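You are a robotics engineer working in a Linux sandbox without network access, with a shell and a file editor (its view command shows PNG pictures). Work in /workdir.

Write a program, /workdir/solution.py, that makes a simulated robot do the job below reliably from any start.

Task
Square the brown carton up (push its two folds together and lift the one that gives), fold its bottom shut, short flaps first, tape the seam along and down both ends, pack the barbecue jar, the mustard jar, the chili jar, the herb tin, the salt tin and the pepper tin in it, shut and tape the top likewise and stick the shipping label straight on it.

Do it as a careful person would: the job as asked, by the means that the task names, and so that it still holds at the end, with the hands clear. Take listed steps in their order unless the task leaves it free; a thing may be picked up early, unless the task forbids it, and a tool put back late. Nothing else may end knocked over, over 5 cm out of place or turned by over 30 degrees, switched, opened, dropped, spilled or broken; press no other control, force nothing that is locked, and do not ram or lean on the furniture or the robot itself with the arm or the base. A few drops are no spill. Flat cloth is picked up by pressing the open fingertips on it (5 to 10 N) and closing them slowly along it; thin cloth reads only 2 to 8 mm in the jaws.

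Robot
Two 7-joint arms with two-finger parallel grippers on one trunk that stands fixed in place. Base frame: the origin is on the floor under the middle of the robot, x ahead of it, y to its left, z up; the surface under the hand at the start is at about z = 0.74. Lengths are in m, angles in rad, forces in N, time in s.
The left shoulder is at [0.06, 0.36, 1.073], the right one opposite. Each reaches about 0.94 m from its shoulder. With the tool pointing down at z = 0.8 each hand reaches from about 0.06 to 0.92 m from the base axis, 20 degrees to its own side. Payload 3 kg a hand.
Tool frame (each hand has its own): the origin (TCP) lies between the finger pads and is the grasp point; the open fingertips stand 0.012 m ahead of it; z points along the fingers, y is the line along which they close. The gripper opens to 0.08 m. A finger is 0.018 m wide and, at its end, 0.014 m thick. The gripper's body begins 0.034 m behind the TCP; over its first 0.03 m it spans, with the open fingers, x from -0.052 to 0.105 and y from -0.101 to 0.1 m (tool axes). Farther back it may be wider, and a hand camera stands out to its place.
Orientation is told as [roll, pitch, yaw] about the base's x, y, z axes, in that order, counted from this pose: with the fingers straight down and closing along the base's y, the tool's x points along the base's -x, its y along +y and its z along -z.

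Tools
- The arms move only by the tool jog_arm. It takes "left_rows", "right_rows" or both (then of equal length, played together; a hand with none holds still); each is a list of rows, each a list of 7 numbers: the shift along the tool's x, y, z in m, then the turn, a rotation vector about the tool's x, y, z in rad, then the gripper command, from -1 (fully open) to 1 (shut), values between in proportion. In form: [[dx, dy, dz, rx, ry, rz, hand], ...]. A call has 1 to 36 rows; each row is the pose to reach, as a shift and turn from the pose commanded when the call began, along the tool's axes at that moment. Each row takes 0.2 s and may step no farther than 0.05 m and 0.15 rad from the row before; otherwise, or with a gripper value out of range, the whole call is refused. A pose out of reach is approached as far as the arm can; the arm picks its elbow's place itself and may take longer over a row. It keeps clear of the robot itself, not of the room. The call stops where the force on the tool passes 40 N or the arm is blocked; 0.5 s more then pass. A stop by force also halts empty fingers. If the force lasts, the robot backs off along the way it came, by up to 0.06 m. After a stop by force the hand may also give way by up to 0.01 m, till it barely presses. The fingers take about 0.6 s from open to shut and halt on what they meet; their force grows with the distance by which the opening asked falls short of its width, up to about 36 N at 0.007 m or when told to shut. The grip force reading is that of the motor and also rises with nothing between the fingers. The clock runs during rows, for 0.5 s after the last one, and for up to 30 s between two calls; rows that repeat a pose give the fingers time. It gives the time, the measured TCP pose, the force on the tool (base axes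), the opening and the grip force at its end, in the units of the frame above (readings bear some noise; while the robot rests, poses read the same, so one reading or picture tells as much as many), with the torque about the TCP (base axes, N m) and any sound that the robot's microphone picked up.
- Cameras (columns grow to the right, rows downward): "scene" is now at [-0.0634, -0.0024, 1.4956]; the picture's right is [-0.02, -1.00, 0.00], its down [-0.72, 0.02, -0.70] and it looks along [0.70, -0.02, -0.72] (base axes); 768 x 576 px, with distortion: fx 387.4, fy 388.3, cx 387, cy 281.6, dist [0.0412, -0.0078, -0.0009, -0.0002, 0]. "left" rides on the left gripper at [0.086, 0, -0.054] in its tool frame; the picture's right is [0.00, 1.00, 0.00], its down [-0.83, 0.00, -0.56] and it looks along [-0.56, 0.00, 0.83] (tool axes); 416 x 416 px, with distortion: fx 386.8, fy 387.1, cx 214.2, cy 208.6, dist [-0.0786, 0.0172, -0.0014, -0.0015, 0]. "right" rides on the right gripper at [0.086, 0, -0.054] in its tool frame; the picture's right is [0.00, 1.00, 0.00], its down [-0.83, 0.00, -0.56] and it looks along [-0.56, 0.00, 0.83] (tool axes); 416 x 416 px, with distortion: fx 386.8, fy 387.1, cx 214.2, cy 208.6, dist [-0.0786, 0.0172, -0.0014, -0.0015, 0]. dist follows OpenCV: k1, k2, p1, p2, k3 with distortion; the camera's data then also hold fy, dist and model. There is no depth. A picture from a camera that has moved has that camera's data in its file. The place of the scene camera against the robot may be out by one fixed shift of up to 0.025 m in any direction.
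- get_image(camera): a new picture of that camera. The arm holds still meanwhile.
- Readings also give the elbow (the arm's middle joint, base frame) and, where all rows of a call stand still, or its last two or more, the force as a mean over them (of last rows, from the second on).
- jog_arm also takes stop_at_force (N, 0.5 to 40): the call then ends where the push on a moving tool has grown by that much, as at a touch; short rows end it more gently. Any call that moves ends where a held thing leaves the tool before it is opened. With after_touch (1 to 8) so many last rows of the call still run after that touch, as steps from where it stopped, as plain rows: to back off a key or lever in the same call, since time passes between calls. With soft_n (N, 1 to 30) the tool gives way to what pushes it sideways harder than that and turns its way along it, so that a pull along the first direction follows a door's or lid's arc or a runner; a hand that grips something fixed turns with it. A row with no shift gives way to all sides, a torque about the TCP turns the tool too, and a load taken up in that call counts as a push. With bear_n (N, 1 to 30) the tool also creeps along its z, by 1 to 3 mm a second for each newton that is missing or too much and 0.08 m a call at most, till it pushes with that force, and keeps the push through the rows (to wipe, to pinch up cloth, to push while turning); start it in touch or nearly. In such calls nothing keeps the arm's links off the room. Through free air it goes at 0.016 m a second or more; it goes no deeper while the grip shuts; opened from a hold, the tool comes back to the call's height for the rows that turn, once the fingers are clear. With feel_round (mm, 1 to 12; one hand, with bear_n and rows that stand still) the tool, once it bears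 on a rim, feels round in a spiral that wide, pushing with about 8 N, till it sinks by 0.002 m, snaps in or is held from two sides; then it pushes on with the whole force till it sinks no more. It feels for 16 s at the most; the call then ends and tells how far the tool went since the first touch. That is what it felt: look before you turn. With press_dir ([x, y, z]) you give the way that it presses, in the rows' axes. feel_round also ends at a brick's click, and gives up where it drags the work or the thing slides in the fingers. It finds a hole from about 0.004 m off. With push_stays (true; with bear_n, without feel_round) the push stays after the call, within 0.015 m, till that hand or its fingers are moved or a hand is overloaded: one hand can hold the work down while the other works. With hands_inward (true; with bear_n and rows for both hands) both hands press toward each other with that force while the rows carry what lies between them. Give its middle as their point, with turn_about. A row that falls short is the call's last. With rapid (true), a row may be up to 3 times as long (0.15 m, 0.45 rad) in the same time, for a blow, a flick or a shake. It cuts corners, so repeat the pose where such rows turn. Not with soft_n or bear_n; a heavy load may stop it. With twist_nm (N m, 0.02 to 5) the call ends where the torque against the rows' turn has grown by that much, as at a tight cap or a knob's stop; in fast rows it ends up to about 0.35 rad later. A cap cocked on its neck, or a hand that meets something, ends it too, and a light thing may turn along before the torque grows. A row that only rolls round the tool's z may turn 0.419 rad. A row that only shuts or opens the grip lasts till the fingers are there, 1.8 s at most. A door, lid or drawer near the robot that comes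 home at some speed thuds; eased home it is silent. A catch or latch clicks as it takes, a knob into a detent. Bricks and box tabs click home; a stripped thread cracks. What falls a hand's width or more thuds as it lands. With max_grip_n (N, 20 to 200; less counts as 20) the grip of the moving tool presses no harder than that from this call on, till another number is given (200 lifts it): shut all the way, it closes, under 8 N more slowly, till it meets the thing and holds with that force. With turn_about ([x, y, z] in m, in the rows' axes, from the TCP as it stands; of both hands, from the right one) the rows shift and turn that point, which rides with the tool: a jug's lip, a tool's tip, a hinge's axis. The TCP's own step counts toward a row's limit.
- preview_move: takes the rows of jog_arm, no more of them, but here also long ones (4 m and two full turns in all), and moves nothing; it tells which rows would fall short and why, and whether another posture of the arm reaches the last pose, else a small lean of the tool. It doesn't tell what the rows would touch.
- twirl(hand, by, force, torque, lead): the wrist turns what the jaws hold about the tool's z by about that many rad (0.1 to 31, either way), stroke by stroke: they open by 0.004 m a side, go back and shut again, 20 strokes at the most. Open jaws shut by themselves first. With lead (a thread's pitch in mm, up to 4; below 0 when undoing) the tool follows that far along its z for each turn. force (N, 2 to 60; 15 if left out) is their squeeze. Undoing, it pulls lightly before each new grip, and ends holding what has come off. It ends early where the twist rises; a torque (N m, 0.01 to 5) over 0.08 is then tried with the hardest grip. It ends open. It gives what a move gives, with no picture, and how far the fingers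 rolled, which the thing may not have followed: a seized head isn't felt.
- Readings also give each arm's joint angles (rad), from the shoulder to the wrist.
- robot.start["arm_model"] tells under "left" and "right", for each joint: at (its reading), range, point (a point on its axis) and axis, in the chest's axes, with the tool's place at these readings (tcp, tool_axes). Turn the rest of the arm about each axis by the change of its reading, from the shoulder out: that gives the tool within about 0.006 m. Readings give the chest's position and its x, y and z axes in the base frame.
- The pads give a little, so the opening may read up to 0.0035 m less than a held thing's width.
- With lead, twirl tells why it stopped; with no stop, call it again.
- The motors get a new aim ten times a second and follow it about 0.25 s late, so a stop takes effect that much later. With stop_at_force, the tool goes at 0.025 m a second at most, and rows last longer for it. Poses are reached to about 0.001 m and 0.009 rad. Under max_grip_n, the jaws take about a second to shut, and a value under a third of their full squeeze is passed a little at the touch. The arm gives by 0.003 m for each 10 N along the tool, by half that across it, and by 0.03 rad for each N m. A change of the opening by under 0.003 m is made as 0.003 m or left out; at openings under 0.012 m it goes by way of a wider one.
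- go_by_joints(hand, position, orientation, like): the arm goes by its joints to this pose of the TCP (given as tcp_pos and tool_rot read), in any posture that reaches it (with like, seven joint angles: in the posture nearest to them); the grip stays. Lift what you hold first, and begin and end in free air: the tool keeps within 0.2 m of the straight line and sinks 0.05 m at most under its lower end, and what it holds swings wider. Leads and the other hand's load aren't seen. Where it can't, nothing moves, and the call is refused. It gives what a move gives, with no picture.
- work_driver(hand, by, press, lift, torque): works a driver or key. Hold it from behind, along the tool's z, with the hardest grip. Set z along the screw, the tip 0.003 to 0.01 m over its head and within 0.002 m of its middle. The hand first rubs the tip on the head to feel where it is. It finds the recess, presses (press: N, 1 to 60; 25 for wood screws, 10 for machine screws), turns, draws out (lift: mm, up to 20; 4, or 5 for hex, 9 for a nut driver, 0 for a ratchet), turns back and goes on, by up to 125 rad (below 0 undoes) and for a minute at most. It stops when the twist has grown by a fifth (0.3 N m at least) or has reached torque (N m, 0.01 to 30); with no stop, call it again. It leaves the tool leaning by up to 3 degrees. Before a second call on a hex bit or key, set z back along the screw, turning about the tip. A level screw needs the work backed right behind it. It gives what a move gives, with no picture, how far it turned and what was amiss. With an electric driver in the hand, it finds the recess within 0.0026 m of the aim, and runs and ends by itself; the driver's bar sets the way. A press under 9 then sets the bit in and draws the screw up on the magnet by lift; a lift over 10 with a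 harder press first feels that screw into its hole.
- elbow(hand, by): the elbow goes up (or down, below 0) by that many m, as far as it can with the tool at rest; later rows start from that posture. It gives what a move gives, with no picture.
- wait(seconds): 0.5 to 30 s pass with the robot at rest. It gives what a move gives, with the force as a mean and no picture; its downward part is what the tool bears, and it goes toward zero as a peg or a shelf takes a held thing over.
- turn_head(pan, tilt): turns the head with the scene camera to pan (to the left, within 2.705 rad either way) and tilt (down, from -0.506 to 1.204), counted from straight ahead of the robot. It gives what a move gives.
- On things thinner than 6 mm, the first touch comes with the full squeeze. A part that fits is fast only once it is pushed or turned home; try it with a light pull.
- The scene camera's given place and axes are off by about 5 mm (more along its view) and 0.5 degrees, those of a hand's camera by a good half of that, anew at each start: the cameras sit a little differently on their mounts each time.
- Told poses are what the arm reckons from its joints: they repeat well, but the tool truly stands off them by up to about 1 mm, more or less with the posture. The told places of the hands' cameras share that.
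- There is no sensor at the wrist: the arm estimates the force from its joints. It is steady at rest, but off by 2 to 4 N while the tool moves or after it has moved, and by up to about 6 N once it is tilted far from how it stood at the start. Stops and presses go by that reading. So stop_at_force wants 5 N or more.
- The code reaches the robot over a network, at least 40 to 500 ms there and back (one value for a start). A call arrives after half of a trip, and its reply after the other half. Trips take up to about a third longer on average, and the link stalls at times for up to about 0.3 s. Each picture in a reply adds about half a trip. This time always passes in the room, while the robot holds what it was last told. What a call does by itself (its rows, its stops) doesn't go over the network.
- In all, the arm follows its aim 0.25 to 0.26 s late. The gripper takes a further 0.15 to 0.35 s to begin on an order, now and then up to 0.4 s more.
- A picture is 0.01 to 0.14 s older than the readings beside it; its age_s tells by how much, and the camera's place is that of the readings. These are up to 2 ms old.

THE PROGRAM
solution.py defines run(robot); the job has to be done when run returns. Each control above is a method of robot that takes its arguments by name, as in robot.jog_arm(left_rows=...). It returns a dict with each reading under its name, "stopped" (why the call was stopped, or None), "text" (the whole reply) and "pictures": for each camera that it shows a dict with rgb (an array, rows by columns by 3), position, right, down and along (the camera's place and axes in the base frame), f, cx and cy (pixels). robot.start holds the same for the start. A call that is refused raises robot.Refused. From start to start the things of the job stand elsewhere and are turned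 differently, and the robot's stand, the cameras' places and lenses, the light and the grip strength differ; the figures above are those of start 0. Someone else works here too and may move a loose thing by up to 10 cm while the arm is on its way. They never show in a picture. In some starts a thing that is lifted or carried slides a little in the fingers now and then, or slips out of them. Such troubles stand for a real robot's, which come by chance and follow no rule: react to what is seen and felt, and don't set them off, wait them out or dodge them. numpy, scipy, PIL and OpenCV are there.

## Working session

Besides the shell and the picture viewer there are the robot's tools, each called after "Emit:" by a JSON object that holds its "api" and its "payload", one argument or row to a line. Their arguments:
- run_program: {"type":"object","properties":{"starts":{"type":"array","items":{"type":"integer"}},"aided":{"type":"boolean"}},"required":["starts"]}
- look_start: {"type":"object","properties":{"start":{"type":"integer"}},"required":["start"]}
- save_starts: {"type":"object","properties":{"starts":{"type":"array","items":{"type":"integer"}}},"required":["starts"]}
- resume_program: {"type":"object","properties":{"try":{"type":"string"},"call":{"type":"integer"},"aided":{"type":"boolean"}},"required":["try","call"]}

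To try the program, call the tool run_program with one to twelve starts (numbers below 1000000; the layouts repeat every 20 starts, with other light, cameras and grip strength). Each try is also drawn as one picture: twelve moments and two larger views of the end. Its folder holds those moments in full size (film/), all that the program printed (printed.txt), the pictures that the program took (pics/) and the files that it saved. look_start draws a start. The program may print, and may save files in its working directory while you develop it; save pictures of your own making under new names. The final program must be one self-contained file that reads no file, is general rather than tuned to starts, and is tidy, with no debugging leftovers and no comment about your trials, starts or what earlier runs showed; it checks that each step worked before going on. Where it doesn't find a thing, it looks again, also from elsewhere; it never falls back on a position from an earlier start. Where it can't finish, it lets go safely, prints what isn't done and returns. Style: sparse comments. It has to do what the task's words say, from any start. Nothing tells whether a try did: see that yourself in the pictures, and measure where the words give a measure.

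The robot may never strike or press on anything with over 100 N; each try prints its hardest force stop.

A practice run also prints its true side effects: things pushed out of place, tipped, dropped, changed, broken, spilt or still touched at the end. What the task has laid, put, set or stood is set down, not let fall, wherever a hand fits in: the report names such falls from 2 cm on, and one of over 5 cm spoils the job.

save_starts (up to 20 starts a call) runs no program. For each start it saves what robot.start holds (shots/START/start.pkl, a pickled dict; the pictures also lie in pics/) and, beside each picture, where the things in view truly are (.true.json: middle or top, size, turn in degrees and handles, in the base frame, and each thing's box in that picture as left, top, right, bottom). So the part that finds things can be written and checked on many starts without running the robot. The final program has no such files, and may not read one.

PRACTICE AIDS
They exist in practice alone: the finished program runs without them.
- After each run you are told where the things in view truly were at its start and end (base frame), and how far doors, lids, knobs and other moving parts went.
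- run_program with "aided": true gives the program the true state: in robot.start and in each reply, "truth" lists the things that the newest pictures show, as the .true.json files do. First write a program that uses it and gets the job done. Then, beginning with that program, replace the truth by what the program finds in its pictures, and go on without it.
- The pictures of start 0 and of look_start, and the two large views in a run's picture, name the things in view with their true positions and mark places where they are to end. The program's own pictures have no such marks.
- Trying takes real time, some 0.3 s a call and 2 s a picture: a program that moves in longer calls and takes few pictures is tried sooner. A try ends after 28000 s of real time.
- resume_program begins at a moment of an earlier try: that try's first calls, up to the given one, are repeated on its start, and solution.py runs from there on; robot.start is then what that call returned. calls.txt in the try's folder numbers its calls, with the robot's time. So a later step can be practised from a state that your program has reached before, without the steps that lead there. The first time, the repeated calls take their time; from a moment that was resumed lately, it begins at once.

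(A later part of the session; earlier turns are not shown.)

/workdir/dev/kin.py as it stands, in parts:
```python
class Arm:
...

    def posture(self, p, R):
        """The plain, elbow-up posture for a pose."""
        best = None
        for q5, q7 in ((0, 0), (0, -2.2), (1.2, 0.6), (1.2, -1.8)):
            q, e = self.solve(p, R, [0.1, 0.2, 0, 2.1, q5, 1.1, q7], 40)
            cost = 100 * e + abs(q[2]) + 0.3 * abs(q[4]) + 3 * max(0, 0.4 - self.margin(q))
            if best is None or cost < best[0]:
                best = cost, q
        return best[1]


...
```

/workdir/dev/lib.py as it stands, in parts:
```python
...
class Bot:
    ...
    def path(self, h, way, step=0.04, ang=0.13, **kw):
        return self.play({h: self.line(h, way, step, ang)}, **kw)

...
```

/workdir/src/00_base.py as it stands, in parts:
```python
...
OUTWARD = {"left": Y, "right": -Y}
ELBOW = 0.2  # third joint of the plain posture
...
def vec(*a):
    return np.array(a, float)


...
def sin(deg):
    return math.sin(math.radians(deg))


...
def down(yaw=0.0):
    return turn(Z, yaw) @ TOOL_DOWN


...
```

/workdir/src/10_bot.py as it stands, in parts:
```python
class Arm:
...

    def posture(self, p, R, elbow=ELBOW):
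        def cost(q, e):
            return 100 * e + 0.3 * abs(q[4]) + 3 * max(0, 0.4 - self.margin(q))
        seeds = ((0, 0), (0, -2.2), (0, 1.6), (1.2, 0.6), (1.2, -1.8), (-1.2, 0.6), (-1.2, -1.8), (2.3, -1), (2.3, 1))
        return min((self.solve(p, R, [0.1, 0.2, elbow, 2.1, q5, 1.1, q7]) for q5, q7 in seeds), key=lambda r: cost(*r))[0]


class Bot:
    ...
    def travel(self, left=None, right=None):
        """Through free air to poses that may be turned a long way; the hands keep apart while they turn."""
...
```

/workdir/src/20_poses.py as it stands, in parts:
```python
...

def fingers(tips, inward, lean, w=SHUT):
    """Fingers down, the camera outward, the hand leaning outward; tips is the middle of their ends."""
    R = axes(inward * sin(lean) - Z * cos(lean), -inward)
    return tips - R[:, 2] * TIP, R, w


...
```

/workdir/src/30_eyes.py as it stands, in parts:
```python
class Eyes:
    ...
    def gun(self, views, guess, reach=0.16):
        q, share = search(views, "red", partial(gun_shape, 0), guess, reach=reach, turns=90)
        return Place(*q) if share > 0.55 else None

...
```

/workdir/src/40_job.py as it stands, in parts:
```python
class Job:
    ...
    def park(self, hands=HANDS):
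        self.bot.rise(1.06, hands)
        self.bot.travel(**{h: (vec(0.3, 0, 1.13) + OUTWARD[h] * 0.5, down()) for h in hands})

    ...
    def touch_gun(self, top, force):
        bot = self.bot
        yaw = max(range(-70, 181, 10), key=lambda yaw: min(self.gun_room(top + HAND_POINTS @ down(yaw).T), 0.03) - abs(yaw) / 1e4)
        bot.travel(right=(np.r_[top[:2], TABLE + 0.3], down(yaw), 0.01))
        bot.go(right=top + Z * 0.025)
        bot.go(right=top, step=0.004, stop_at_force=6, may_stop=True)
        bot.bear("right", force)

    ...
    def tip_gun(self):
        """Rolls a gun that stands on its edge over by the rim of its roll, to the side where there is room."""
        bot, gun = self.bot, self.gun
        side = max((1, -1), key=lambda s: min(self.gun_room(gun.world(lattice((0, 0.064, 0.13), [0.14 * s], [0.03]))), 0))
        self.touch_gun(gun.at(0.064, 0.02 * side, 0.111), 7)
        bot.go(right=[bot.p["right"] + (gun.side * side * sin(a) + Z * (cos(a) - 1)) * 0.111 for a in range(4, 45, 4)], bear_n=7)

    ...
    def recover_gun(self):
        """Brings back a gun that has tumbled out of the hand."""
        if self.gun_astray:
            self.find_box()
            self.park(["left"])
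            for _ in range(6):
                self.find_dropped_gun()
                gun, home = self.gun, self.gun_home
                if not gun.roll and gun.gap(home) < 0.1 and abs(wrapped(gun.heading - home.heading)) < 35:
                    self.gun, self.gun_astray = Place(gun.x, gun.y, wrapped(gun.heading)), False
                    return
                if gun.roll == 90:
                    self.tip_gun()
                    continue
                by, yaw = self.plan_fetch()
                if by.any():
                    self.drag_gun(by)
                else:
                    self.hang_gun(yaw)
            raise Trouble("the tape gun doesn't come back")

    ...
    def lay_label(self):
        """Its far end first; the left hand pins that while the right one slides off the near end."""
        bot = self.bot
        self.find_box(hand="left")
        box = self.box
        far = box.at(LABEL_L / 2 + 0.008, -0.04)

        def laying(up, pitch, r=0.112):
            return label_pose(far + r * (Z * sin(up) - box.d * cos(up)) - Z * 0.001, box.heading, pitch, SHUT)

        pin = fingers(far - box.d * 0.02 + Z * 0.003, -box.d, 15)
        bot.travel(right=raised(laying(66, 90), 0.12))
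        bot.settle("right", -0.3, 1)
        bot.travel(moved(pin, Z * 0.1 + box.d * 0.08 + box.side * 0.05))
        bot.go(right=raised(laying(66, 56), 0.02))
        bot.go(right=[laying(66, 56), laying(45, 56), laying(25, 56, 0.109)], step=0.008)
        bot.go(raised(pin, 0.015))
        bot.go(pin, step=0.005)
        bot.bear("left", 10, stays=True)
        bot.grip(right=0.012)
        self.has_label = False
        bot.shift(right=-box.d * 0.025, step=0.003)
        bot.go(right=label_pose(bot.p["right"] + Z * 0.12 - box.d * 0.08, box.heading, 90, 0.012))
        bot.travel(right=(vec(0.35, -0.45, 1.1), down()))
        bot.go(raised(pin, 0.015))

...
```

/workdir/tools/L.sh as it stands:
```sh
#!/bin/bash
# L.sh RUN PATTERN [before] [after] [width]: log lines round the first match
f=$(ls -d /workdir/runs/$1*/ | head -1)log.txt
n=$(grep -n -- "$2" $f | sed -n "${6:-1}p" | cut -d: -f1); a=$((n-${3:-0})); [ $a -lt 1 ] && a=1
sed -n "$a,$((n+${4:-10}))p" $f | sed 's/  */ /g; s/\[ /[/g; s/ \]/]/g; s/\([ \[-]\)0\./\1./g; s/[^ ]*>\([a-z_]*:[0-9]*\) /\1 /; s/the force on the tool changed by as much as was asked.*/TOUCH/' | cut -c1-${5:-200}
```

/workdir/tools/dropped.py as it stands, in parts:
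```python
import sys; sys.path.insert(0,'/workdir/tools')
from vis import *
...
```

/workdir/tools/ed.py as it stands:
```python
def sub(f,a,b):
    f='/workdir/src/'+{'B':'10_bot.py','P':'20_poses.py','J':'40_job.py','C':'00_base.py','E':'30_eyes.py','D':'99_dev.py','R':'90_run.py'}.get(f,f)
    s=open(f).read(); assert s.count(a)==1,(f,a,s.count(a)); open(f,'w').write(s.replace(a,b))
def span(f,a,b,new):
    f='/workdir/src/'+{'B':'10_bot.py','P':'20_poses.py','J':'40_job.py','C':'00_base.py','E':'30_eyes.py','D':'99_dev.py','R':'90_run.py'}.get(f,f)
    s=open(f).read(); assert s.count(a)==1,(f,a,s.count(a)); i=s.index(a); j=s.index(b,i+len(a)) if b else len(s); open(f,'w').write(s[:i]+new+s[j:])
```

Emit:
{"api": "run_program", "payload": {
  "starts": [31,27,43,46,22,55,58,29,37,45,40,52],
  "aided": true
}}

```text
start 31: the program ran to its end; ended at 1245 s after 756 calls; force stops 1, the hardest at 40 N; side effects: none; picture: runs/086_start31/film.png
truly, at the start (base frame, m): brown carton middle [0.418, -0.037, 0.742], turned -75.0 degrees; barbecue jar middle [0.346, 0.262, 0.777], turned 147.0 degrees; brown carton inside top [0.375, -0.048, 0.828], turned -75.0 degrees; mustard jar middle [0.427, 0.173, 0.777], turned 6.0 degrees; chili jar middle [0.569, 0.246, 0.777], turned 2.0 degrees; herb tin middle [0.301, 0.145, 0.769], turned 83.0 degrees; salt tin middle [0.552, 0.141, 0.769], turned -26.0 degrees; pepper tin middle [0.481, 0.309, 0.769], turned 132.0 degrees; shipping label middle [0.437, -0.573, 0.815], turned -99.0 degrees; leaflet middle [0.781, -0.097, 0.873], turned -81.0 degrees; brown carton left top flap middle [0.496, 0.019, 0.749], turned to 0.0 degrees (shut 90.0, open 0.0); brown carton back top flap middle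 [0.551, -0.178, 0.752], turned to 0.0 degrees (shut 90.0, open 0.0); brown carton left wall middle [0.409, -0.003, 0.749], turned to 2.0 degrees (shut 90.0, open 0.0); brown carton front top flap middle [0.509, -0.014, 0.742], turned to 0.0 degrees (shut 90.0, open 0.0); brown carton back wall middle [0.461, -0.202, 0.752], turned to 178.0 degrees (shut 90.0, open 0.0); red tape gun middle [0.551, -0.433, 0.769], turned 0.0 degrees
truly, at the end (base frame, m): brown carton middle [0.42, 0.074, 0.792], turned 37.0 degrees; shipping label middle [0.501, -0.024, 0.845], turned -53.0 degrees; label feeder middle [0.463, -0.577, 0.777], turned -99.0 degrees
truly, parts that move: brown carton left top flap turns from 90 (shut) to 0 (open) degrees: 0 at the start, -122.3 to 101.4 on the way, 89.9 at the end; brown carton back top flap turns from 90 (shut) to 0 (open) degrees: 0 at the start, -109.7 to 90.3 on the way, 90.2 at the end; brown carton left wall turns from 90 (shut) to 0 (open) degrees: 2 at the start, 2 to 132.7 on the way, 87.8 at the end; brown carton front top flap turns from 90 (shut) to 0 (open) degrees: 0 at the start, -111.8 to 90.3 on the way, 90.2 at the end; brown carton back wall turns from 90 (shut) to 0 (open) degrees: 178 at the start, 47.3 to 178 on the way, 92.2 at the end; brown carton left bottom flap turns from 90 (shut) to 0 (open) degrees: 0 at the start, 0 to 101.5 on the way, 89.7 at the end; brown carton back bottom flap turns from 90 (shut) to 0 (open) degrees: 0 at the start, -109.8 to 90.3 on the way, 90 at the end; brown carton front bottom flap turns from 90 (shut) to 0 (open) degrees: 0 at the start, -111.6 to 90.3 on the way, 90 at the end
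clear the work place: a move fell short (stopped in row 4 (left hand): the held thing left the tool; the commanded pose is now the measured one)
let go: a move fell short (stopped in row 6 (left hand): the force on the tool passed its limit at 40 N (the readings are from after the stop); the co
END take the hands away

start 27: the program ran to its end; ended at 1068 s after 649 calls; force stops 0; side effects: none; picture: runs/086_start27/film.png
truly, at the start (base frame, m): brown carton middle [0.635, 0.035, 0.742], turned -90.0 degrees; barbecue jar middle [0.475, 0.208, 0.777], turned 119.0 degrees; brown carton inside top [0.59, 0.035, 0.828], turned -90.0 degrees; mustard jar middle [0.526, 0.408, 0.777], turned 84.0 degrees; chili jar middle [0.788, 0.212, 0.777], turned 158.0 degrees; herb tin middle [0.491, 0.33, 0.769], turned 177.0 degrees; salt tin middle [0.621, 0.337, 0.769], turned -174.0 degrees; pepper tin middle [0.824, 0.04, 0.769], turned -138.0 degrees; shipping label middle [0.71, -0.51, 0.815], turned -90.0 degrees; brown carton back wall middle [0.635, -0.135, 0.752], turned to 178.0 degrees (shut 90.0, open 0.0); brown carton back top flap middle [0.729, -0.135, 0.752], turned to 0.0 degrees (shut 90.0, open 0.0); brown carton back bottom flap middle [0.541, -0.135, 0.752], turned to 0.0 degrees (shut 90.0, open 0.0); brown carton right bottom flap middle [0.545, -0.17, 0.745], turned to -0.0 degrees (shut 90.0, open 0.0); brown carton front top flap middle [0.729, 0.035, 0.742], turned to 0.0 degrees (shut 90.0, open 0.0); brown carton left wall middle [0.635, 0.07, 0.749], turned to 2.0 degrees (shut 90.0, open 0.0); brown carton left top flap middle [0.725, 0.07, 0.749], turned to 0.0 degrees (shut 90.0, open 0.0)
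truly, at the end (base frame, m): brown carton middle [0.542, 0.052, 0.792], turned 24.0 degrees; shipping label middle [0.602, -0.063, 0.845], turned -66.0 degrees
truly, parts that move: brown carton back wall turns from 90 (shut) to 0 (open) degrees: 178 at the start, 47.3 to 178 on the way, 90.9 at the end; brown carton back top flap turns from 90 (shut) to 0 (open) degrees: 0 at the start, -110.3 to 90.3 on the way, 90.2 at the end; brown carton back bottom flap turns from 90 (shut) to 0 (open) degrees: 0 at the start, -109 to 90.3 on the way, 90 at the end; brown carton right bottom flap turns from 90 (shut) to 0 (open) degrees: -0 at the start, -0 to 100.2 on the way, 89.7 at the end; brown carton front top flap turns from 90 (shut) to 0 (open) degrees: 0 at the start, -110.9 to 90.3 on the way, 90.2 at the end; brown carton left wall turns from 90 (shut) to 0 (open) degrees: 2 at the start, 2 to 132.7 on the way, 89.1 at the end; brown carton left top flap turns from 90 (shut) to 0 (open) degrees: 0 at the start, -122.4 to 103.4 on the way, 89.9 at the end; brown carton left bottom flap turns from 90 (shut) to 0 (open) degrees: 0 at the start, 0 to 100.7 on the way, 89.7 at the end
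clear the work place: the chili jar has moved
END take the hands away

start 43: the program ran to its end; ended at 1183 s after 619 calls; force stops 0; side effects: none; picture: runs/086_start43/film.png
truly, at the start (base frame, m): brown carton middle [0.585, 0.135, 0.742], turned -90.0 degrees; barbecue jar middle [0.417, 0.307, 0.777], turned 112.0 degrees; brown carton inside top [0.54, 0.135, 0.828], turned -90.0 degrees; mustard jar middle [0.588, 0.349, 0.777], turned -132.0 degrees; chili jar middle [0.678, 0.365, 0.777], turned 127.0 degrees; herb tin middle [0.502, 0.483, 0.769], turned -10.0 degrees; salt tin middle [0.583, 0.492, 0.769], turned 85.0 degrees; pepper tin middle [0.663, 0.483, 0.769], turned -163.0 degrees; shipping label middle [0.66, -0.41, 0.815], turned -90.0 degrees; brown carton back wall middle [0.585, -0.035, 0.752], turned to 178.0 degrees (shut 90.0, open 0.0); brown carton back top flap middle [0.679, -0.035, 0.752], turned to 0.0 degrees (shut 90.0, open 0.0); brown carton back bottom flap middle [0.491, -0.035, 0.752], turned to 0.0 degrees (shut 90.0, open 0.0); brown carton right bottom flap middle [0.495, -0.07, 0.745], turned to -0.0 degrees (shut 90.0, open 0.0); brown carton front top flap middle [0.679, 0.135, 0.742], turned to 0.0 degrees (shut 90.0, open 0.0); brown carton left wall middle [0.585, 0.17, 0.749], turned to 2.0 degrees (shut 90.0, open 0.0); brown carton left top flap middle [0.675, 0.17, 0.749], turned to 0.0 degrees (shut 90.0, open 0.0)
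truly, at the end (base frame, m): brown carton middle [0.504, 0.099, 0.792], turned 27.0 degrees; shipping label middle [0.568, -0.011, 0.845], turned -62.0 degrees
truly, parts that move: brown carton back wall turns from 90 (shut) to 0 (open) degrees: 178 at the start, 47.8 to 178 on the way, 91.2 at the end; brown carton back top flap turns from 90 (shut) to 0 (open) degrees: 0 at the start, -109.1 to 90.3 on the way, 90.2 at the end; brown carton back bottom flap turns from 90 (shut) to 0 (open) degrees: 0 at the start, -110 to 90.3 on the way, 90 at the end; brown carton right bottom flap turns from 90 (shut) to 0 (open) degrees: -0 at the start, -0 to 100.5 on the way, 89.7 at the end; brown carton front top flap turns from 90 (shut) to 0 (open) degrees: 0 at the start, -112 to 90.3 on the way, 90.2 at the end; brown carton left wall turns from 90 (shut) to 0 (open) degrees: 2 at the start, 2 to 132.2 on the way, 88.8 at the end; brown carton left top flap turns from 90 (shut) to 0 (open) degrees: 0 at the start, -121.2 to 102.9 on the way, 89.9 at the end; brown carton left bottom flap turns from 90 (shut) to 0 (open) degrees: 0 at the start, -0.1 to 100.1 on the way, 89.7 at the end
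END take the hands away

start 46: the program ran to its end; ended at 1029 s after 544 calls; force stops 0; side effects: none; picture: runs/086_start46/film.png
truly, at the start (base frame, m): brown carton middle [0.677, 0.0, 0.742], turned -98.0 degrees; barbecue jar middle [0.646, 0.296, 0.777], turned -136.0 degrees; brown carton inside top [0.633, 0.006, 0.828], turned -98.0 degrees; mustard jar middle [0.597, 0.207, 0.777], turned -12.0 degrees; chili jar middle [0.825, 0.218, 0.777], turned 161.0 degrees; herb tin middle [0.637, 0.394, 0.769], turned -154.0 degrees; salt tin middle [0.496, 0.24, 0.769], turned -9.0 degrees; pepper tin middle [0.733, 0.369, 0.769], turned -159.0 degrees; shipping label middle [0.583, -0.546, 0.815], turned -60.0 degrees; brown carton back bottom flap middle [0.559, -0.154, 0.752], turned to 0.0 degrees (shut 90.0, open 0.0); brown carton right bottom flap middle [0.558, -0.19, 0.745], turned to -0.0 degrees (shut 90.0, open 0.0); brown carton back wall middle [0.652, -0.168, 0.752], turned to 178.0 degrees (shut 90.0, open 0.0); brown carton back top flap middle [0.745, -0.182, 0.752], turned to 0.0 degrees (shut 90.0, open 0.0); brown carton front bottom flap middle [0.584, 0.014, 0.742], turned to 0.0 degrees (shut 90.0, open 0.0); brown carton left bottom flap middle [0.593, 0.048, 0.749], turned to 0.0 degrees (shut 90.0, open 0.0); red tape gun middle [0.651, -0.372, 0.769], turned 0.0 degrees
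truly, at the end (base frame, m): brown carton middle [0.538, 0.051, 0.792], turned 24.0 degrees; barbecue jar middle [0.485, -0.016, 0.784], turned -155.0 degrees; brown carton inside top [0.574, -0.029, 0.748], turned 24.0 degrees; mustard jar middle [0.627, 0.049, 0.784], turned -83.0 degrees; chili jar middle [0.555, 0.013, 0.78], turned -153.0 degrees; herb tin middle [0.637, 0.2, 0.765], turned 115.0 degrees; salt tin middle [0.493, 0.339, 0.769], turned -9.0 degrees; pepper tin middle [0.733, 0.369, 0.769], turned -159.0 degrees; shipping label middle [0.583, -0.546, 0.815], turned -60.0 degrees; brown carton back top flap middle [0.625, -0.142, 0.865], turned to -60.0 degrees (shut 90.0, open 0.0); red tape gun middle [0.652, -0.372, 0.769], turned 0.0 degrees; brown carton back wall middle [0.61, -0.108, 0.792], turned to 90.2 degrees (shut 90.0, open 0.0); brown carton left top flap middle [0.426, -0.095, 0.855], turned to -68.0 degrees (shut 90.0, open 0.0); brown carton right top flap middle [0.721, 0.037, 0.856], turned to -66.5 degrees (shut 90.0, open 0.0); label feeder middle [0.606, -0.533, 0.777], turned -60.0 degrees; brown carton back bottom flap middle [0.592, -0.068, 0.742], turned to 90.0 degrees (shut 90.0, open 0.0)
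truly, parts that move: brown carton back bottom flap turns from 90 (shut) to 0 (open) degrees: 0 at the start, -110.6 to 90.3 on the way, 90 at the end; brown carton right bottom flap turns from 90 (shut) to 0 (open) degrees: -0 at the start, -0 to 100.4 on the way, 89.8 at the end; brown carton back wall turns from 90 (shut) to 0 (open) degrees: 178 at the start, 47.4 to 178 on the way, 90.2 at the end; brown carton back top flap turns from 90 (shut) to 0 (open) degrees: 0 at the start, -110.2 to 0.7 on the way, -60 at the end; brown carton front bottom flap turns from 90 (shut) to 0 (open) degrees: 0 at the start, -110.7 to 90.3 on the way, 90 at the end; brown carton left bottom flap turns from 90 (shut) to 0 (open) degrees: 0 at the start, -0.1 to 100.8 on the way, 89.8 at the end; brown carton left wall turns from 90 (shut) to 0 (open) degrees: 2 at the start, 2 to 132.6 on the way, 89.8 at the end; brown carton left top flap turns from 90 (shut) to 0 (open) degrees: 0 at the start, -122.9 to 0 on the way, -68 at the end
clear the work place: the salt tin has moved
pack the herb tin: a move fell short (stopped in row 7 (left hand): the held thing left the tool; the commanded pose is now the measured one)
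pack the herb tin: can't find the herb tin
pack the herb tin: can't find the herb tin
pack the herb tin: can't find the herb tin
FAILED in pack the herb tin Trouble('gave up')

start 22: the program ran to its end; ended at 1136 s after 684 calls; force stops 0; side effects: none; picture: runs/086_start22/film.png
truly, at the start (base frame, m): brown carton middle [0.535, 0.135, 0.742], turned -90.0 degrees; barbecue jar middle [0.67, 0.317, 0.777], turned 88.0 degrees; brown carton inside top [0.49, 0.135, 0.828], turned -90.0 degrees; mustard jar middle [0.725, 0.414, 0.777], turned -127.0 degrees; chili jar middle [0.518, 0.335, 0.777], turned -136.0 degrees; herb tin middle [0.463, 0.454, 0.769], turned 24.0 degrees; salt tin middle [0.589, 0.512, 0.769], turned 24.0 degrees; pepper tin middle [0.72, 0.122, 0.769], turned 31.0 degrees; shipping label middle [0.61, -0.41, 0.815], turned -90.0 degrees; brown carton back top flap middle [0.629, -0.035, 0.752], turned to 0.0 degrees (shut 90.0, open 0.0); brown carton back wall middle [0.535, -0.035, 0.752], turned to 178.0 degrees (shut 90.0, open 0.0); brown carton back bottom flap middle [0.441, -0.035, 0.752], turned to 0.0 degrees (shut 90.0, open 0.0); brown carton front top flap middle [0.629, 0.135, 0.742], turned to 0.0 degrees (shut 90.0, open 0.0); brown carton left top flap middle [0.625, 0.17, 0.749], turned to 0.0 degrees (shut 90.0, open 0.0); brown carton left wall middle [0.535, 0.17, 0.749], turned to 2.0 degrees (shut 90.0, open 0.0); brown carton front bottom flap middle [0.441, 0.135, 0.742], turned to 0.0 degrees (shut 90.0, open 0.0)
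truly, at the end (base frame, m): brown carton middle [0.482, 0.09, 0.792], turned 28.0 degrees; shipping label middle [0.551, -0.015, 0.845], turned -61.0 degrees
truly, parts that move: brown carton back top flap turns from 90 (shut) to 0 (open) degrees: 0 at the start, -110.6 to 90.3 on the way, 90.2 at the end; brown carton back wall turns from 90 (shut) to 0 (open) degrees: 178 at the start, 47.5 to 178 on the way, 92.3 at the end; brown carton back bottom flap turns from 90 (shut) to 0 (open) degrees: 0 at the start, -109.5 to 90.3 on the way, 90 at the end; brown carton front top flap turns from 90 (shut) to 0 (open) degrees: 0 at the start, -112.2 to 90.3 on the way, 90.2 at the end; brown carton left top flap turns from 90 (shut) to 0 (open) degrees: 0 at the start, -122.3 to 101.4 on the way, 89.9 at the end; brown carton left wall turns from 90 (shut) to 0 (open) degrees: 2 at the start, 2 to 132.5 on the way, 87.7 at the end; brown carton front bottom flap turns from 90 (shut) to 0 (open) degrees: 0 at the start, -111.2 to 90.3 on the way, 90 at the end; brown carton left bottom flap turns from 90 (shut) to 0 (open) degrees: 0 at the start, 0 to 101.6 on the way, 89.7 at the end
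pack the mustard jar: the mustard jar has moved
stick the label on: a move fell short (out of reach)
END take the hands away

start 55: the program ran to its end; ended at 1222 s after 684 calls; force stops 0; side effects: none; picture: runs/086_start55/film.png
truly, at the start (base frame, m): barbecue jar middle [0.386, 0.314, 0.777], turned 117.0 degrees; brown carton inside top [0.406, 0.108, 0.828], turned -84.0 degrees; mustard jar middle [0.488, 0.381, 0.777], turned -77.0 degrees; chili jar middle [0.571, 0.316, 0.777], turned -29.0 degrees; herb tin middle [0.531, 0.475, 0.769], turned 168.0 degrees; salt tin middle [0.379, 0.494, 0.769], turned 159.0 degrees; pepper tin middle [0.655, 0.199, 0.769], turned 164.0 degrees; shipping label middle [0.54, -0.457, 0.815], turned -98.0 degrees; brown carton back top flap middle [0.56, -0.047, 0.752], turned to 0.0 degrees (shut 90.0, open 0.0); leaflet middle [0.836, 0.047, 0.873], turned -91.0 degrees; brown carton back wall middle [0.467, -0.056, 0.752], turned to 178.0 degrees (shut 90.0, open 0.0); red tape gun middle [0.553, -0.244, 0.769], turned 13.0 degrees; brown carton front top flap middle [0.543, 0.122, 0.742], turned to 0.0 degrees (shut 90.0, open 0.0); brown carton left top flap middle [0.536, 0.157, 0.749], turned to 0.0 degrees (shut 90.0, open 0.0); brown carton back bottom flap middle [0.374, -0.066, 0.752], turned to 0.0 degrees (shut 90.0, open 0.0); brown carton left wall middle [0.447, 0.148, 0.749], turned to 2.0 degrees (shut 90.0, open 0.0)
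truly, at the end (base frame, m): brown carton middle [0.473, 0.092, 0.792], turned 30.0 degrees; shipping label middle [0.539, -0.018, 0.845], turned -60.0 degrees; label feeder middle [0.566, -0.461, 0.777], turned -98.0 degrees
truly, parts that move: brown carton back top flap turns from 90 (shut) to 0 (open) degrees: 0 at the start, -109.3 to 90.3 on the way, 90.1 at the end; brown carton back wall turns from 90 (shut) to 0 (open) degrees: 178 at the start, 47.8 to 178 on the way, 92.2 at the end; brown carton front top flap turns from 90 (shut) to 0 (open) degrees: 0 at the start, -111.7 to 90.3 on the way, 90.1 at the end; brown carton left top flap turns from 90 (shut) to 0 (open) degrees: 0 at the start, -122.2 to 102.8 on the way, 89.9 at the end; brown carton back bottom flap turns from 90 (shut) to 0 (open) degrees: 0 at the start, -108.1 to 90.3 on the way, 90 at the end; brown carton left wall turns from 90 (shut) to 0 (open) degrees: 2 at the start, 2 to 132.2 on the way, 87.8 at the end; brown carton left bottom flap turns from 90 (shut) to 0 (open) degrees: 0 at the start, -0.1 to 100.6 on the way, 89.7 at the end; brown carton front bottom flap turns from 90 (shut) to 0 (open) degrees: 0 at the start, -111.9 to 90.3 on the way, 90 at the end
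pack the pepper tin: the pepper tin has moved
END take the hands away

start 58: the program ran to its end; ended at 1189 s after 668 calls; force stops 0; side effects: none; picture: runs/086_start58/film.png
truly, at the start (base frame, m): barbecue jar middle [0.471, 0.29, 0.777], turned 82.0 degrees; brown carton inside top [0.44, 0.135, 0.828], turned -90.0 degrees; mustard jar middle [0.656, 0.334, 0.777], turned 21.0 degrees; chili jar middle [0.376, 0.293, 0.777], turned -163.0 degrees; herb tin middle [0.318, 0.417, 0.769], turned 98.0 degrees; salt tin middle [0.459, 0.506, 0.769], turned 30.0 degrees; pepper tin middle [0.622, 0.474, 0.769], turned 116.0 degrees; shipping label middle [0.56, -0.41, 0.815], turned -90.0 degrees; brown carton back wall middle [0.485, -0.035, 0.752], turned to 178.0 degrees (shut 90.0, open 0.0); brown carton left wall middle [0.485, 0.17, 0.749], turned to 2.0 degrees (shut 90.0, open 0.0); brown carton back bottom flap middle [0.391, -0.035, 0.752], turned to 0.0 degrees (shut 90.0, open 0.0); brown carton back top flap middle [0.579, -0.035, 0.752], turned to 0.0 degrees (shut 90.0, open 0.0); brown carton front bottom flap middle [0.391, 0.135, 0.742], turned to 0.0 degrees (shut 90.0, open 0.0); brown carton front top flap middle [0.579, 0.135, 0.742], turned to 0.0 degrees (shut 90.0, open 0.0); brown carton left bottom flap middle [0.395, 0.17, 0.749], turned to 0.0 degrees (shut 90.0, open 0.0); brown carton left top flap middle [0.575, 0.17, 0.749], turned to 0.0 degrees (shut 90.0, open 0.0)
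truly, at the end (base frame, m): brown carton middle [0.474, 0.093, 0.792], turned 31.0 degrees; shipping label middle [0.54, -0.015, 0.845], turned -59.0 degrees
truly, parts that move: brown carton back wall turns from 90 (shut) to 0 (open) degrees: 178 at the start, 47.7 to 178 on the way, 90.8 at the end; brown carton left wall turns from 90 (shut) to 0 (open) degrees: 2 at the start, 2 to 132.3 on the way, 89.2 at the end; brown carton back bottom flap turns from 90 (shut) to 0 (open) degrees: 0 at the start, -109.8 to 90.3 on the way, 90 at the end; brown carton back top flap turns from 90 (shut) to 0 (open) degrees: 0 at the start, -110.2 to 90.3 on the way, 90.2 at the end; brown carton front bottom flap turns from 90 (shut) to 0 (open) degrees: 0 at the start, -111.1 to 90.3 on the way, 90 at the end; brown carton front top flap turns from 90 (shut) to 0 (open) degrees: 0 at the start, -111.4 to 90.3 on the way, 90.2 at the end; brown carton left bottom flap turns from 90 (shut) to 0 (open) degrees: 0 at the start, -0.5 to 100.8 on the way, 89.7 at the end; brown carton left top flap turns from 90 (shut) to 0 (open) degrees: 0 at the start, -122.6 to 103.1 on the way, 89.9 at the end
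clear the work place: the barbecue jar has moved
END take the hands away

start 29: the program ran to its end; ended at 1090 s after 676 calls; force stops 0; side effects: none; picture: runs/086_start29/film.png
truly, at the start (base frame, m): barbecue jar middle [0.346, 0.117, 0.777], turned -92.0 degrees; brown carton inside top [0.416, -0.066, 0.828], turned -102.0 degrees; mustard jar middle [0.543, 0.105, 0.777], turned -172.0 degrees; chili jar middle [0.432, 0.271, 0.777], turned -162.0 degrees; herb tin middle [0.453, 0.141, 0.769], turned 4.0 degrees; salt tin middle [0.535, 0.269, 0.769], turned 177.0 degrees; pepper tin middle [0.612, 0.3, 0.769], turned 110.0 degrees; shipping label middle [0.446, -0.664, 0.815], turned -80.0 degrees; brown carton back top flap middle [0.515, -0.262, 0.752], turned to 0.0 degrees (shut 90.0, open 0.0); red tape gun middle [0.537, -0.446, 0.769], turned 4.0 degrees; leaflet middle [0.826, -0.122, 0.873], turned -84.0 degrees; brown carton back wall middle [0.424, -0.242, 0.752], turned to 178.0 degrees (shut 90.0, open 0.0); brown carton front top flap middle [0.551, -0.096, 0.742], turned to 0.0 degrees (shut 90.0, open 0.0); brown carton left top flap middle [0.555, -0.061, 0.749], turned to 0.0 degrees (shut 90.0, open 0.0); brown carton left wall middle [0.467, -0.042, 0.749], turned to 2.0 degrees (shut 90.0, open 0.0); brown carton back bottom flap middle [0.332, -0.222, 0.752], turned to 0.0 degrees (shut 90.0, open 0.0)
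truly, at the end (base frame, m): brown carton middle [0.469, 0.026, 0.792], turned 33.0 degrees; shipping label middle [0.548, -0.077, 0.845], turned -57.0 degrees; label feeder middle [0.472, -0.659, 0.777], turned -80.0 degrees; red tape gun middle [0.536, -0.445, 0.769], turned 5.0 degrees
truly, parts that move: brown carton back top flap turns from 90 (shut) to 0 (open) degrees: 0 at the start, -109.7 to 90.3 on the way, 90.2 at the end; brown carton back wall turns from 90 (shut) to 0 (open) degrees: 178 at the start, 47.7 to 178 on the way, 92 at the end; brown carton front top flap turns from 90 (shut) to 0 (open) degrees: 0 at the start, -112.2 to 90.3 on the way, 90.2 at the end; brown carton left top flap turns from 90 (shut) to 0 (open) degrees: 0 at the start, -122.8 to 101.9 on the way, 89.9 at the end; brown carton left wall turns from 90 (shut) to 0 (open) degrees: 2 at the start, 2 to 132.3 on the way, 88 at the end; brown carton back bottom flap turns from 90 (shut) to 0 (open) degrees: 0 at the start, -109.5 to 90.3 on the way, 90 at the end; brown carton left bottom flap turns from 90 (shut) to 0 (open) degrees: 0 at the start, 0 to 100.1 on the way, 89.7 at the end; brown carton front bottom flap turns from 90 (shut) to 0 (open) degrees: 0 at the start, -111.3 to 90.3 on the way, 90 at the end
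stick the label on: a move fell short (out of reach)
END take the hands away

start 37: the program ran to its end; ended at 1192 s after 652 calls; force stops 0; side effects: none; picture: runs/086_start37/film.png
truly, at the start (base frame, m): barbecue jar middle [0.317, 0.351, 0.777], turned 178.0 degrees; brown carton inside top [0.429, 0.08, 0.828], turned -98.0 degrees; mustard jar middle [0.712, 0.281, 0.777], turned 137.0 degrees; chili jar middle [0.403, 0.285, 0.777], turned -18.0 degrees; herb tin middle [0.479, 0.374, 0.769], turned 121.0 degrees; salt tin middle [0.59, 0.377, 0.769], turned 112.0 degrees; pepper tin middle [0.516, 0.26, 0.769], turned -6.0 degrees; shipping label middle [0.524, -0.514, 0.815], turned -52.0 degrees; brown carton back wall middle [0.45, -0.094, 0.752], turned to 178.0 degrees (shut 90.0, open 0.0); brown carton back top flap middle [0.543, -0.107, 0.752], turned to 0.0 degrees (shut 90.0, open 0.0); brown carton back bottom flap middle [0.357, -0.082, 0.752], turned to 0.0 degrees (shut 90.0, open 0.0); brown carton front top flap middle [0.566, 0.061, 0.742], turned to 0.0 degrees (shut 90.0, open 0.0); brown carton left wall middle [0.478, 0.109, 0.749], turned to 2.0 degrees (shut 90.0, open 0.0); brown carton left top flap middle [0.567, 0.096, 0.749], turned to 0.0 degrees (shut 90.0, open 0.0); brown carton front bottom flap middle [0.38, 0.087, 0.742], turned to 0.0 degrees (shut 90.0, open 0.0); red tape gun middle [0.567, -0.295, 0.769], turned 5.0 degrees
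truly, at the end (base frame, m): brown carton middle [0.472, 0.065, 0.792], turned 30.0 degrees; shipping label middle [0.543, -0.043, 0.845], turned -60.0 degrees; label feeder middle [0.545, -0.498, 0.777], turned -52.0 degrees
truly, parts that move: brown carton back wall turns from 90 (shut) to 0 (open) degrees: 178 at the start, 48.1 to 178 on the way, 92.3 at the end; brown carton back top flap turns from 90 (shut) to 0 (open) degrees: 0 at the start, -109.7 to 90.3 on the way, 90.1 at the end; brown carton back bottom flap turns from 90 (shut) to 0 (open) degrees: 0 at the start, -109.2 to 90.3 on the way, 90 at the end; brown carton front top flap turns from 90 (shut) to 0 (open) degrees: 0 at the start, -112.6 to 90.3 on the way, 90.1 at the end; brown carton left wall turns from 90 (shut) to 0 (open) degrees: 2 at the start, 2 to 131.9 on the way, 87.7 at the end; brown carton left top flap turns from 90 (shut) to 0 (open) degrees: 0 at the start, -122.7 to 102 on the way, 89.9 at the end; brown carton front bottom flap turns from 90 (shut) to 0 (open) degrees: 0 at the start, -110.3 to 90.3 on the way, 90 at the end; brown carton left bottom flap turns from 90 (shut) to 0 (open) degrees: 0 at the start, 0 to 102.4 on the way, 89.7 at the end
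END take the hands away

start 45: the program ran to its end; ended at 1120 s after 669 calls; force stops 0; side effects: none; picture: runs/086_start45/film.png
truly, at the start (base frame, m): barbecue jar middle [0.557, 0.36, 0.777], turned 21.0 degrees; brown carton inside top [0.44, -0.015, 0.828], turned -90.0 degrees; mustard jar middle [0.566, 0.267, 0.777], turned -2.0 degrees; chili jar middle [0.673, 0.063, 0.777], turned 95.0 degrees; herb tin middle [0.639, 0.19, 0.769], turned -44.0 degrees; salt tin middle [0.486, 0.218, 0.769], turned -149.0 degrees; pepper tin middle [0.64, 0.307, 0.769], turned 97.0 degrees; shipping label middle [0.56, -0.56, 0.815], turned -90.0 degrees; brown carton back top flap middle [0.579, -0.185, 0.752], turned to 0.0 degrees (shut 90.0, open 0.0); leaflet middle [0.864, -0.1, 0.873], turned -90.0 degrees; brown carton back wall middle [0.485, -0.185, 0.752], turned to 178.0 degrees (shut 90.0, open 0.0); red tape gun middle [0.484, -0.411, 0.769], turned 10.0 degrees; brown carton left top flap middle [0.575, 0.02, 0.749], turned to 0.0 degrees (shut 90.0, open 0.0); brown carton front top flap middle [0.579, -0.015, 0.742], turned to 0.0 degrees (shut 90.0, open 0.0); brown carton back bottom flap middle [0.391, -0.185, 0.752], turned to 0.0 degrees (shut 90.0, open 0.0); brown carton left wall middle [0.485, 0.02, 0.749], turned to 2.0 degrees (shut 90.0, open 0.0)
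truly, at the end (base frame, m): brown carton middle [0.469, 0.02, 0.792], turned 32.0 degrees; shipping label middle [0.539, -0.087, 0.845], turned -59.0 degrees; red tape gun middle [0.484, -0.408, 0.769], turned 12.0 degrees
truly, parts that move: brown carton back top flap turns from 90 (shut) to 0 (open) degrees: 0 at the start, -110.4 to 90.3 on the way, 90.2 at the end; brown carton back wall turns from 90 (shut) to 0 (open) degrees: 178 at the start, 46.8 to 178 on the way, 91 at the end; brown carton left top flap turns from 90 (shut) to 0 (open) degrees: 0 at the start, -121.3 to 101.2 on the way, 89.9 at the end; brown carton front top flap turns from 90 (shut) to 0 (open) degrees: 0 at the start, -112.2 to 90.3 on the way, 90.2 at the end; brown carton back bottom flap turns from 90 (shut) to 0 (open) degrees: 0 at the start, -109.1 to 90.3 on the way, 90 at the end; brown carton left wall turns from 90 (shut) to 0 (open) degrees: 2 at the start, 2 to 133.2 on the way, 89 at the end; brown carton left bottom flap turns from 90 (shut) to 0 (open) degrees: 0 at the start, 0 to 100.8 on the way, 89.7 at the end; brown carton front bottom flap turns from 90 (shut) to 0 (open) degrees: 0 at the start, -111.6 to 90.3 on the way, 90 at the end
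pack the herb tin: a move fell short (stopped in row 5 (left hand): the held thing left the tool; the commanded pose is now the measured one)
stick the label on: a move fell short (out of reach)
END take the hands away

start 40: the program ran to its end; ended at 1077 s after 645 calls; force stops 0; side effects: none; picture: runs/086_start40/film.png
truly, at the start (base frame, m): brown carton middle [0.512, 0.084, 0.742], turned -61.0 degrees; barbecue jar middle [0.465, 0.264, 0.777], turned 22.0 degrees; brown carton inside top [0.473, 0.063, 0.828], turned -61.0 degrees; mustard jar middle [0.435, 0.365, 0.777], turned 168.0 degrees; chili jar middle [0.551, 0.351, 0.777], turned -133.0 degrees; herb tin middle [0.716, 0.384, 0.769], turned 56.0 degrees; salt tin middle [0.562, 0.464, 0.769], turned 70.0 degrees; pepper tin middle [0.732, 0.115, 0.769], turned 121.0 degrees; shipping label middle [0.65, -0.486, 0.815], turned -91.0 degrees; brown carton front bottom flap middle [0.43, 0.039, 0.742], turned to 0.0 degrees (shut 90.0, open 0.0); brown carton left bottom flap middle [0.417, 0.072, 0.749], turned to 0.0 degrees (shut 90.0, open 0.0); brown carton back bottom flap middle [0.511, -0.11, 0.752], turned to 0.0 degrees (shut 90.0, open 0.0); brown carton left wall middle [0.496, 0.115, 0.749], turned to 2.0 degrees (shut 90.0, open 0.0); brown carton back wall middle [0.594, -0.065, 0.752], turned to 178.0 degrees (shut 90.0, open 0.0); brown carton left top flap middle [0.575, 0.158, 0.749], turned to 0.0 degrees (shut 90.0, open 0.0); brown carton front top flap middle [0.595, 0.129, 0.742], turned to 0.0 degrees (shut 90.0, open 0.0)
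truly, at the end (base frame, m): brown carton middle [0.472, 0.081, 0.792], turned 31.0 degrees; shipping label middle [0.538, -0.028, 0.845], turned -58.0 degrees
truly, parts that move: brown carton front bottom flap turns from 90 (shut) to 0 (open) degrees: 0 at the start, -112.5 to 90.3 on the way, 90 at the end; brown carton left bottom flap turns from 90 (shut) to 0 (open) degrees: 0 at the start, -0.2 to 102.1 on the way, 89.7 at the end; brown carton back bottom flap turns from 90 (shut) to 0 (open) degrees: 0 at the start, -109.7 to 90.3 on the way, 90 at the end; brown carton left wall turns from 90 (shut) to 0 (open) degrees: 2 at the start, 2 to 132.4 on the way, 88.8 at the end; brown carton back wall turns from 90 (shut) to 0 (open) degrees: 178 at the start, 47.6 to 178 on the way, 91.2 at the end; brown carton left top flap turns from 90 (shut) to 0 (open) degrees: 0 at the start, -122.9 to 102.8 on the way, 89.9 at the end; brown carton front top flap turns from 90 (shut) to 0 (open) degrees: 0 at the start, -112.5 to 90.3 on the way, 90.2 at the end; brown carton back top flap turns from 90 (shut) to 0 (open) degrees: 0 at the start, -109.3 to 90.3 on the way, 90.2 at the end
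END take the hands away

start 52: the program ran to its end; ended at 1268 s after 655 calls; force stops 0; side effects: none; picture: runs/086_start52/film.png
truly, at the start (base frame, m): brown carton middle [0.478, -0.029, 0.742], turned -83.0 degrees; barbecue jar middle [0.399, 0.165, 0.777], turned -96.0 degrees; brown carton inside top [0.434, -0.035, 0.828], turned -83.0 degrees; mustard jar middle [0.573, 0.185, 0.777], turned 144.0 degrees; chili jar middle [0.7, 0.163, 0.777], turned 31.0 degrees; herb tin middle [0.477, 0.249, 0.769], turned -91.0 degrees; salt tin middle [0.397, 0.329, 0.769], turned -130.0 degrees; pepper tin middle [0.691, 0.295, 0.769], turned 125.0 degrees; shipping label middle [0.642, -0.609, 0.815], turned -66.0 degrees; brown carton back wall middle [0.5, -0.198, 0.752], turned to 178.0 degrees (shut 90.0, open 0.0); brown carton back top flap middle [0.594, -0.185, 0.752], turned to 0.0 degrees (shut 90.0, open 0.0); brown carton back bottom flap middle [0.407, -0.21, 0.752], turned to 0.0 degrees (shut 90.0, open 0.0); brown carton front top flap middle [0.571, -0.017, 0.742], turned to 0.0 degrees (shut 90.0, open 0.0); brown carton left wall middle [0.474, 0.006, 0.749], turned to 2.0 degrees (shut 90.0, open 0.0); brown carton left top flap middle [0.563, 0.017, 0.749], turned to 0.0 degrees (shut 90.0, open 0.0); brown carton front bottom flap middle [0.385, -0.041, 0.742], turned to 0.0 degrees (shut 90.0, open 0.0)
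truly, at the end (base frame, m): brown carton middle [0.473, 0.024, 0.792], turned 31.0 degrees; shipping label middle [0.548, -0.079, 0.845], turned -59.0 degrees
truly, parts that move: brown carton back wall turns from 90 (shut) to 0 (open) degrees: 178 at the start, 47.4 to 178 on the way, 92.2 at the end; brown carton back top flap turns from 90 (shut) to 0 (open) degrees: 0 at the start, -109 to 90.3 on the way, 90.2 at the end; brown carton back bottom flap turns from 90 (shut) to 0 (open) degrees: 0 at the start, -109.2 to 90.3 on the way, 90 at the end; brown carton front top flap turns from 90 (shut) to 0 (open) degrees: 0 at the start, -111.4 to 90.3 on the way, 90.2 at the end; brown carton left wall turns from 90 (shut) to 0 (open) degrees: 2 at the start, 2 to 132.6 on the way, 87.8 at the end; brown carton left top flap turns from 90 (shut) to 0 (open) degrees: 0 at the start, -123.1 to 101.6 on the way, 89.9 at the end; brown carton front bottom flap turns from 90 (shut) to 0 (open) degrees: 0 at the start, -110.9 to 90.3 on the way, 90 at the end; brown carton left bottom flap turns from 90 (shut) to 0 (open) degrees: 0 at the start, -0.4 to 100.9 on the way, 89.7 at the end
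END take the hands away
```

```bash
cd /workdir && python3 - <<'EOF'
import sys; sys.path.insert(0,'/workdir/tools')
from ed import *
sub('B','''    def posture(self, p, R, elbow=ELBOW):''','''    def posture(self, p, R):''')
sub('B','''[0.1, 0.2, elbow, 2.1, q5, 1.1, q7]''','''[0.1, 0.2, ELBOW, 2.1, q5, 1.1, q7]''')
sub('J','''{h: (vec(0.3, 0, 1.13) + OUTWARD[h] * 0.5, down()) for h in hands}''','''{h: parked(h) for h in hands}''')
sub('P','''def fingers(''','''def parked(hand):
    return vec(0.3, 0, 1.13) + OUTWARD[hand] * 0.5, down()


def fingers(''')
sub('J','''        bot.travel(right=(vec(0.35, -0.45, 1.1), down()))
''','''        bot.travel(right=parked("right"))
''')
sub('J','''(vec(0.35, -0.45, 1.1), down()))''','''parked("right"))''')
sub('J','''        yaw = max(range(-70, 181, 10), key=''','''        yaws = [yaw for yaw in range(-70, 181, 10) if self.gun.roll != 270 or abs(sin(yaw - self.gun.heading)) < 0.5]  # clear of the roller
        yaw = max(yaws, key=''')
sub('J','''                if gun.roll == 90:''','''                if gun.roll % 180:''')
sub('J','''that stands on its edge''','''that stands on an edge''')
EOF
for r in 086_start22 086_start29 086_start45; do echo $r; tools/L.sh $r '!! stick' 5 0 400 | grep -v '!!\|see ' | sed 's/F\[[^]]*\] w[.0-9]* //; s/right hand out of reach, approached as far as the arm can//' | cut -c1-190; done; tools/L.sh 086_start31 '!! clear' 5 8 150
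```

```text
086_start22
 648 1070.4 lay_label:1684 | l [.582 .009 .86] q[-.1 .7 .7 1.8 -.3 .9 -1.9]
 649 1071.8 lay_label:1685 | l [.582 .009 .86] q[-.1 .7 .7 1.8 -.3 .9 -1.9]
 650 1073.2 lay_label:1686 | r [.511 -.031 .89] q[.9 .3 -.3 2.5 -. -.3 1.7]
 651 1075.7 lay_label:1688 | r [.49 -.044 .89] q[1. .3 -.3 2.6 . -.3 1.7]
 652 1077.3 lay_label:1689 | r [.444 -.07 .969] q[1.4 -.2 -.8 2.6 -.3 .5 1.9] >> : row 4 (row 4: the arm would meet the other arm; short by .02 m and .087 rad)
086_start29
 642 1030.6 lay_label:1684 | l [.587 -.059 .86] q[.2 .8 .5 1.6 -.1 .9 -1.9]
 643 1032.0 lay_label:1685 | l [.588 -.06 .859] q[.2 .8 .5 1.6 -.1 .9 -1.9]
 644 1033.1 lay_label:1686 | r [.516 -.102 .891] q[-.1 .3 .7 2.6 .6 -.3 .9]
 645 1035.5 lay_label:1688 | r [.495 -.115 .89] q[-.2 .3 .8 2.7 .5 -.4 1.]
 646 1037.0 lay_label:1689 | r [.457 -.138 .958] q[.1 -.2 .4 2.7 .2 .4 1.4] >> : row 3 (row 3: the arm would meet the other arm; short by .006 m and .017 rad)
086_start45
 636 1060.8 lay_label:1684 | l [.578 -.063 .86] q[.2 .7 .5 1.6 -.1 .9 -1.9]
 637 1062.2 lay_label:1685 | l [.578 -.063 .859] q[.2 .8 .5 1.6 -.1 .9 -1.9]
 638 1063.4 lay_label:1686 | r [.509 -.106 .89] q[-.1 .3 .7 2.6 .5 -.4 1.]
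 639 1065.8 lay_label:1688 | r [.488 -.119 .89] q[-.2 .2 .8 2.7 .4 -.4 1.1]
 640 1067.2 lay_label:1689 | r [.442 -.147 .969] q[-.3 -.3 .8 2.7 .5 .5 1.2] >> : row 4 (row 4: the arm would meet the other arm; short by .02 m and .087 rad)
 28 39.8 pick:1180 | l [.345 .264 .849] F[0 0 -2] w0.0759 q[.1 -.2 .2 2.9 -.1 .5 -.4]
 see item barbecue jar [.345 .263 .] L1.00 .75 err 1 mm .0 deg 
 30 42.2 pick:1183 | l [.345 .264 .809] F[0 0 -1] w0.0759 q[.1 . .2 2.9 -.3 .4 -.3]
 31 44.1 pick:1184 | l [.345 .264 .809] F[0 0 -1] w0.0507 q[.1 . .2 2.9 -.3 .4 -.3]
 32 45.3 set_aside:1210 | l [.345 .264 .899] F[-1 0 -2] w0.0405 q[.2 -.4 .2 2.9 -. .7 -.5] >> stopped in row 4 (left hand): the held thing left the to
!! clear the work place: a move fell short (stopped in row 4 (left hand): the held thing left the tool; the commanded pose is now the measured one)
 33 46.5 let_go:967 | l [.345 .263 .989] F[0 1 -2] w0.0000 q[.2 -.6 .2 2.8 . 1.1 -.5]
 34 47.3 let_go:968 | l [.344 .264 .989] F[-1 0 -2] w0.0000 q[.2 -.6 .2 2.8 . 1.1 -.5]
 35 48.1 let_go:968 | l [.345 .264 .989] F[1 0 -2] w0.0000 q[.2 -.6 .2 2.8 . 1. -.5]
 36 50.2 set_down:1193 | l [.344 .264 .828] F[0 0 1] w0.0000 q[.1 -.1 .3 2.9 -.2 .4 -.4] >> stopped in row 6 (left hand): the force on the tool passed
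!! let go: a move fell short (stopped in row 6 (left hand): the force on the tool passed its limit at 40 N (the readings are from after the stop); the
 37 51.6 let_go:977 | l [.344 .264 .828] F[0 0 0] w0.0201 q[.1 -.1 .3 2.9 -.2 .4 -.4] | r [.3 -.5 1.131] F[-1 -1 0] w0.0801 q[-.8 -.9 .2 2.7 .2 1.4 -.
 38 52.8 let_go:978 | l [.347 .259 .887] F[-1 0 -2] w0.0201 q[.2 -.3 .2 2.9 -. .7 -.5] | r [.299 -.5 1.19] F[-2 -1 -1] w0.0801 q[-.8 -.9 .2 2.5 .1 1.5
 39 54.4 let_go:979 | l [.347 .259 1.07] F[0 -1 -1] w0.0201 q[.2 -.7 .2 2.7 . 1.3 -.5]
```

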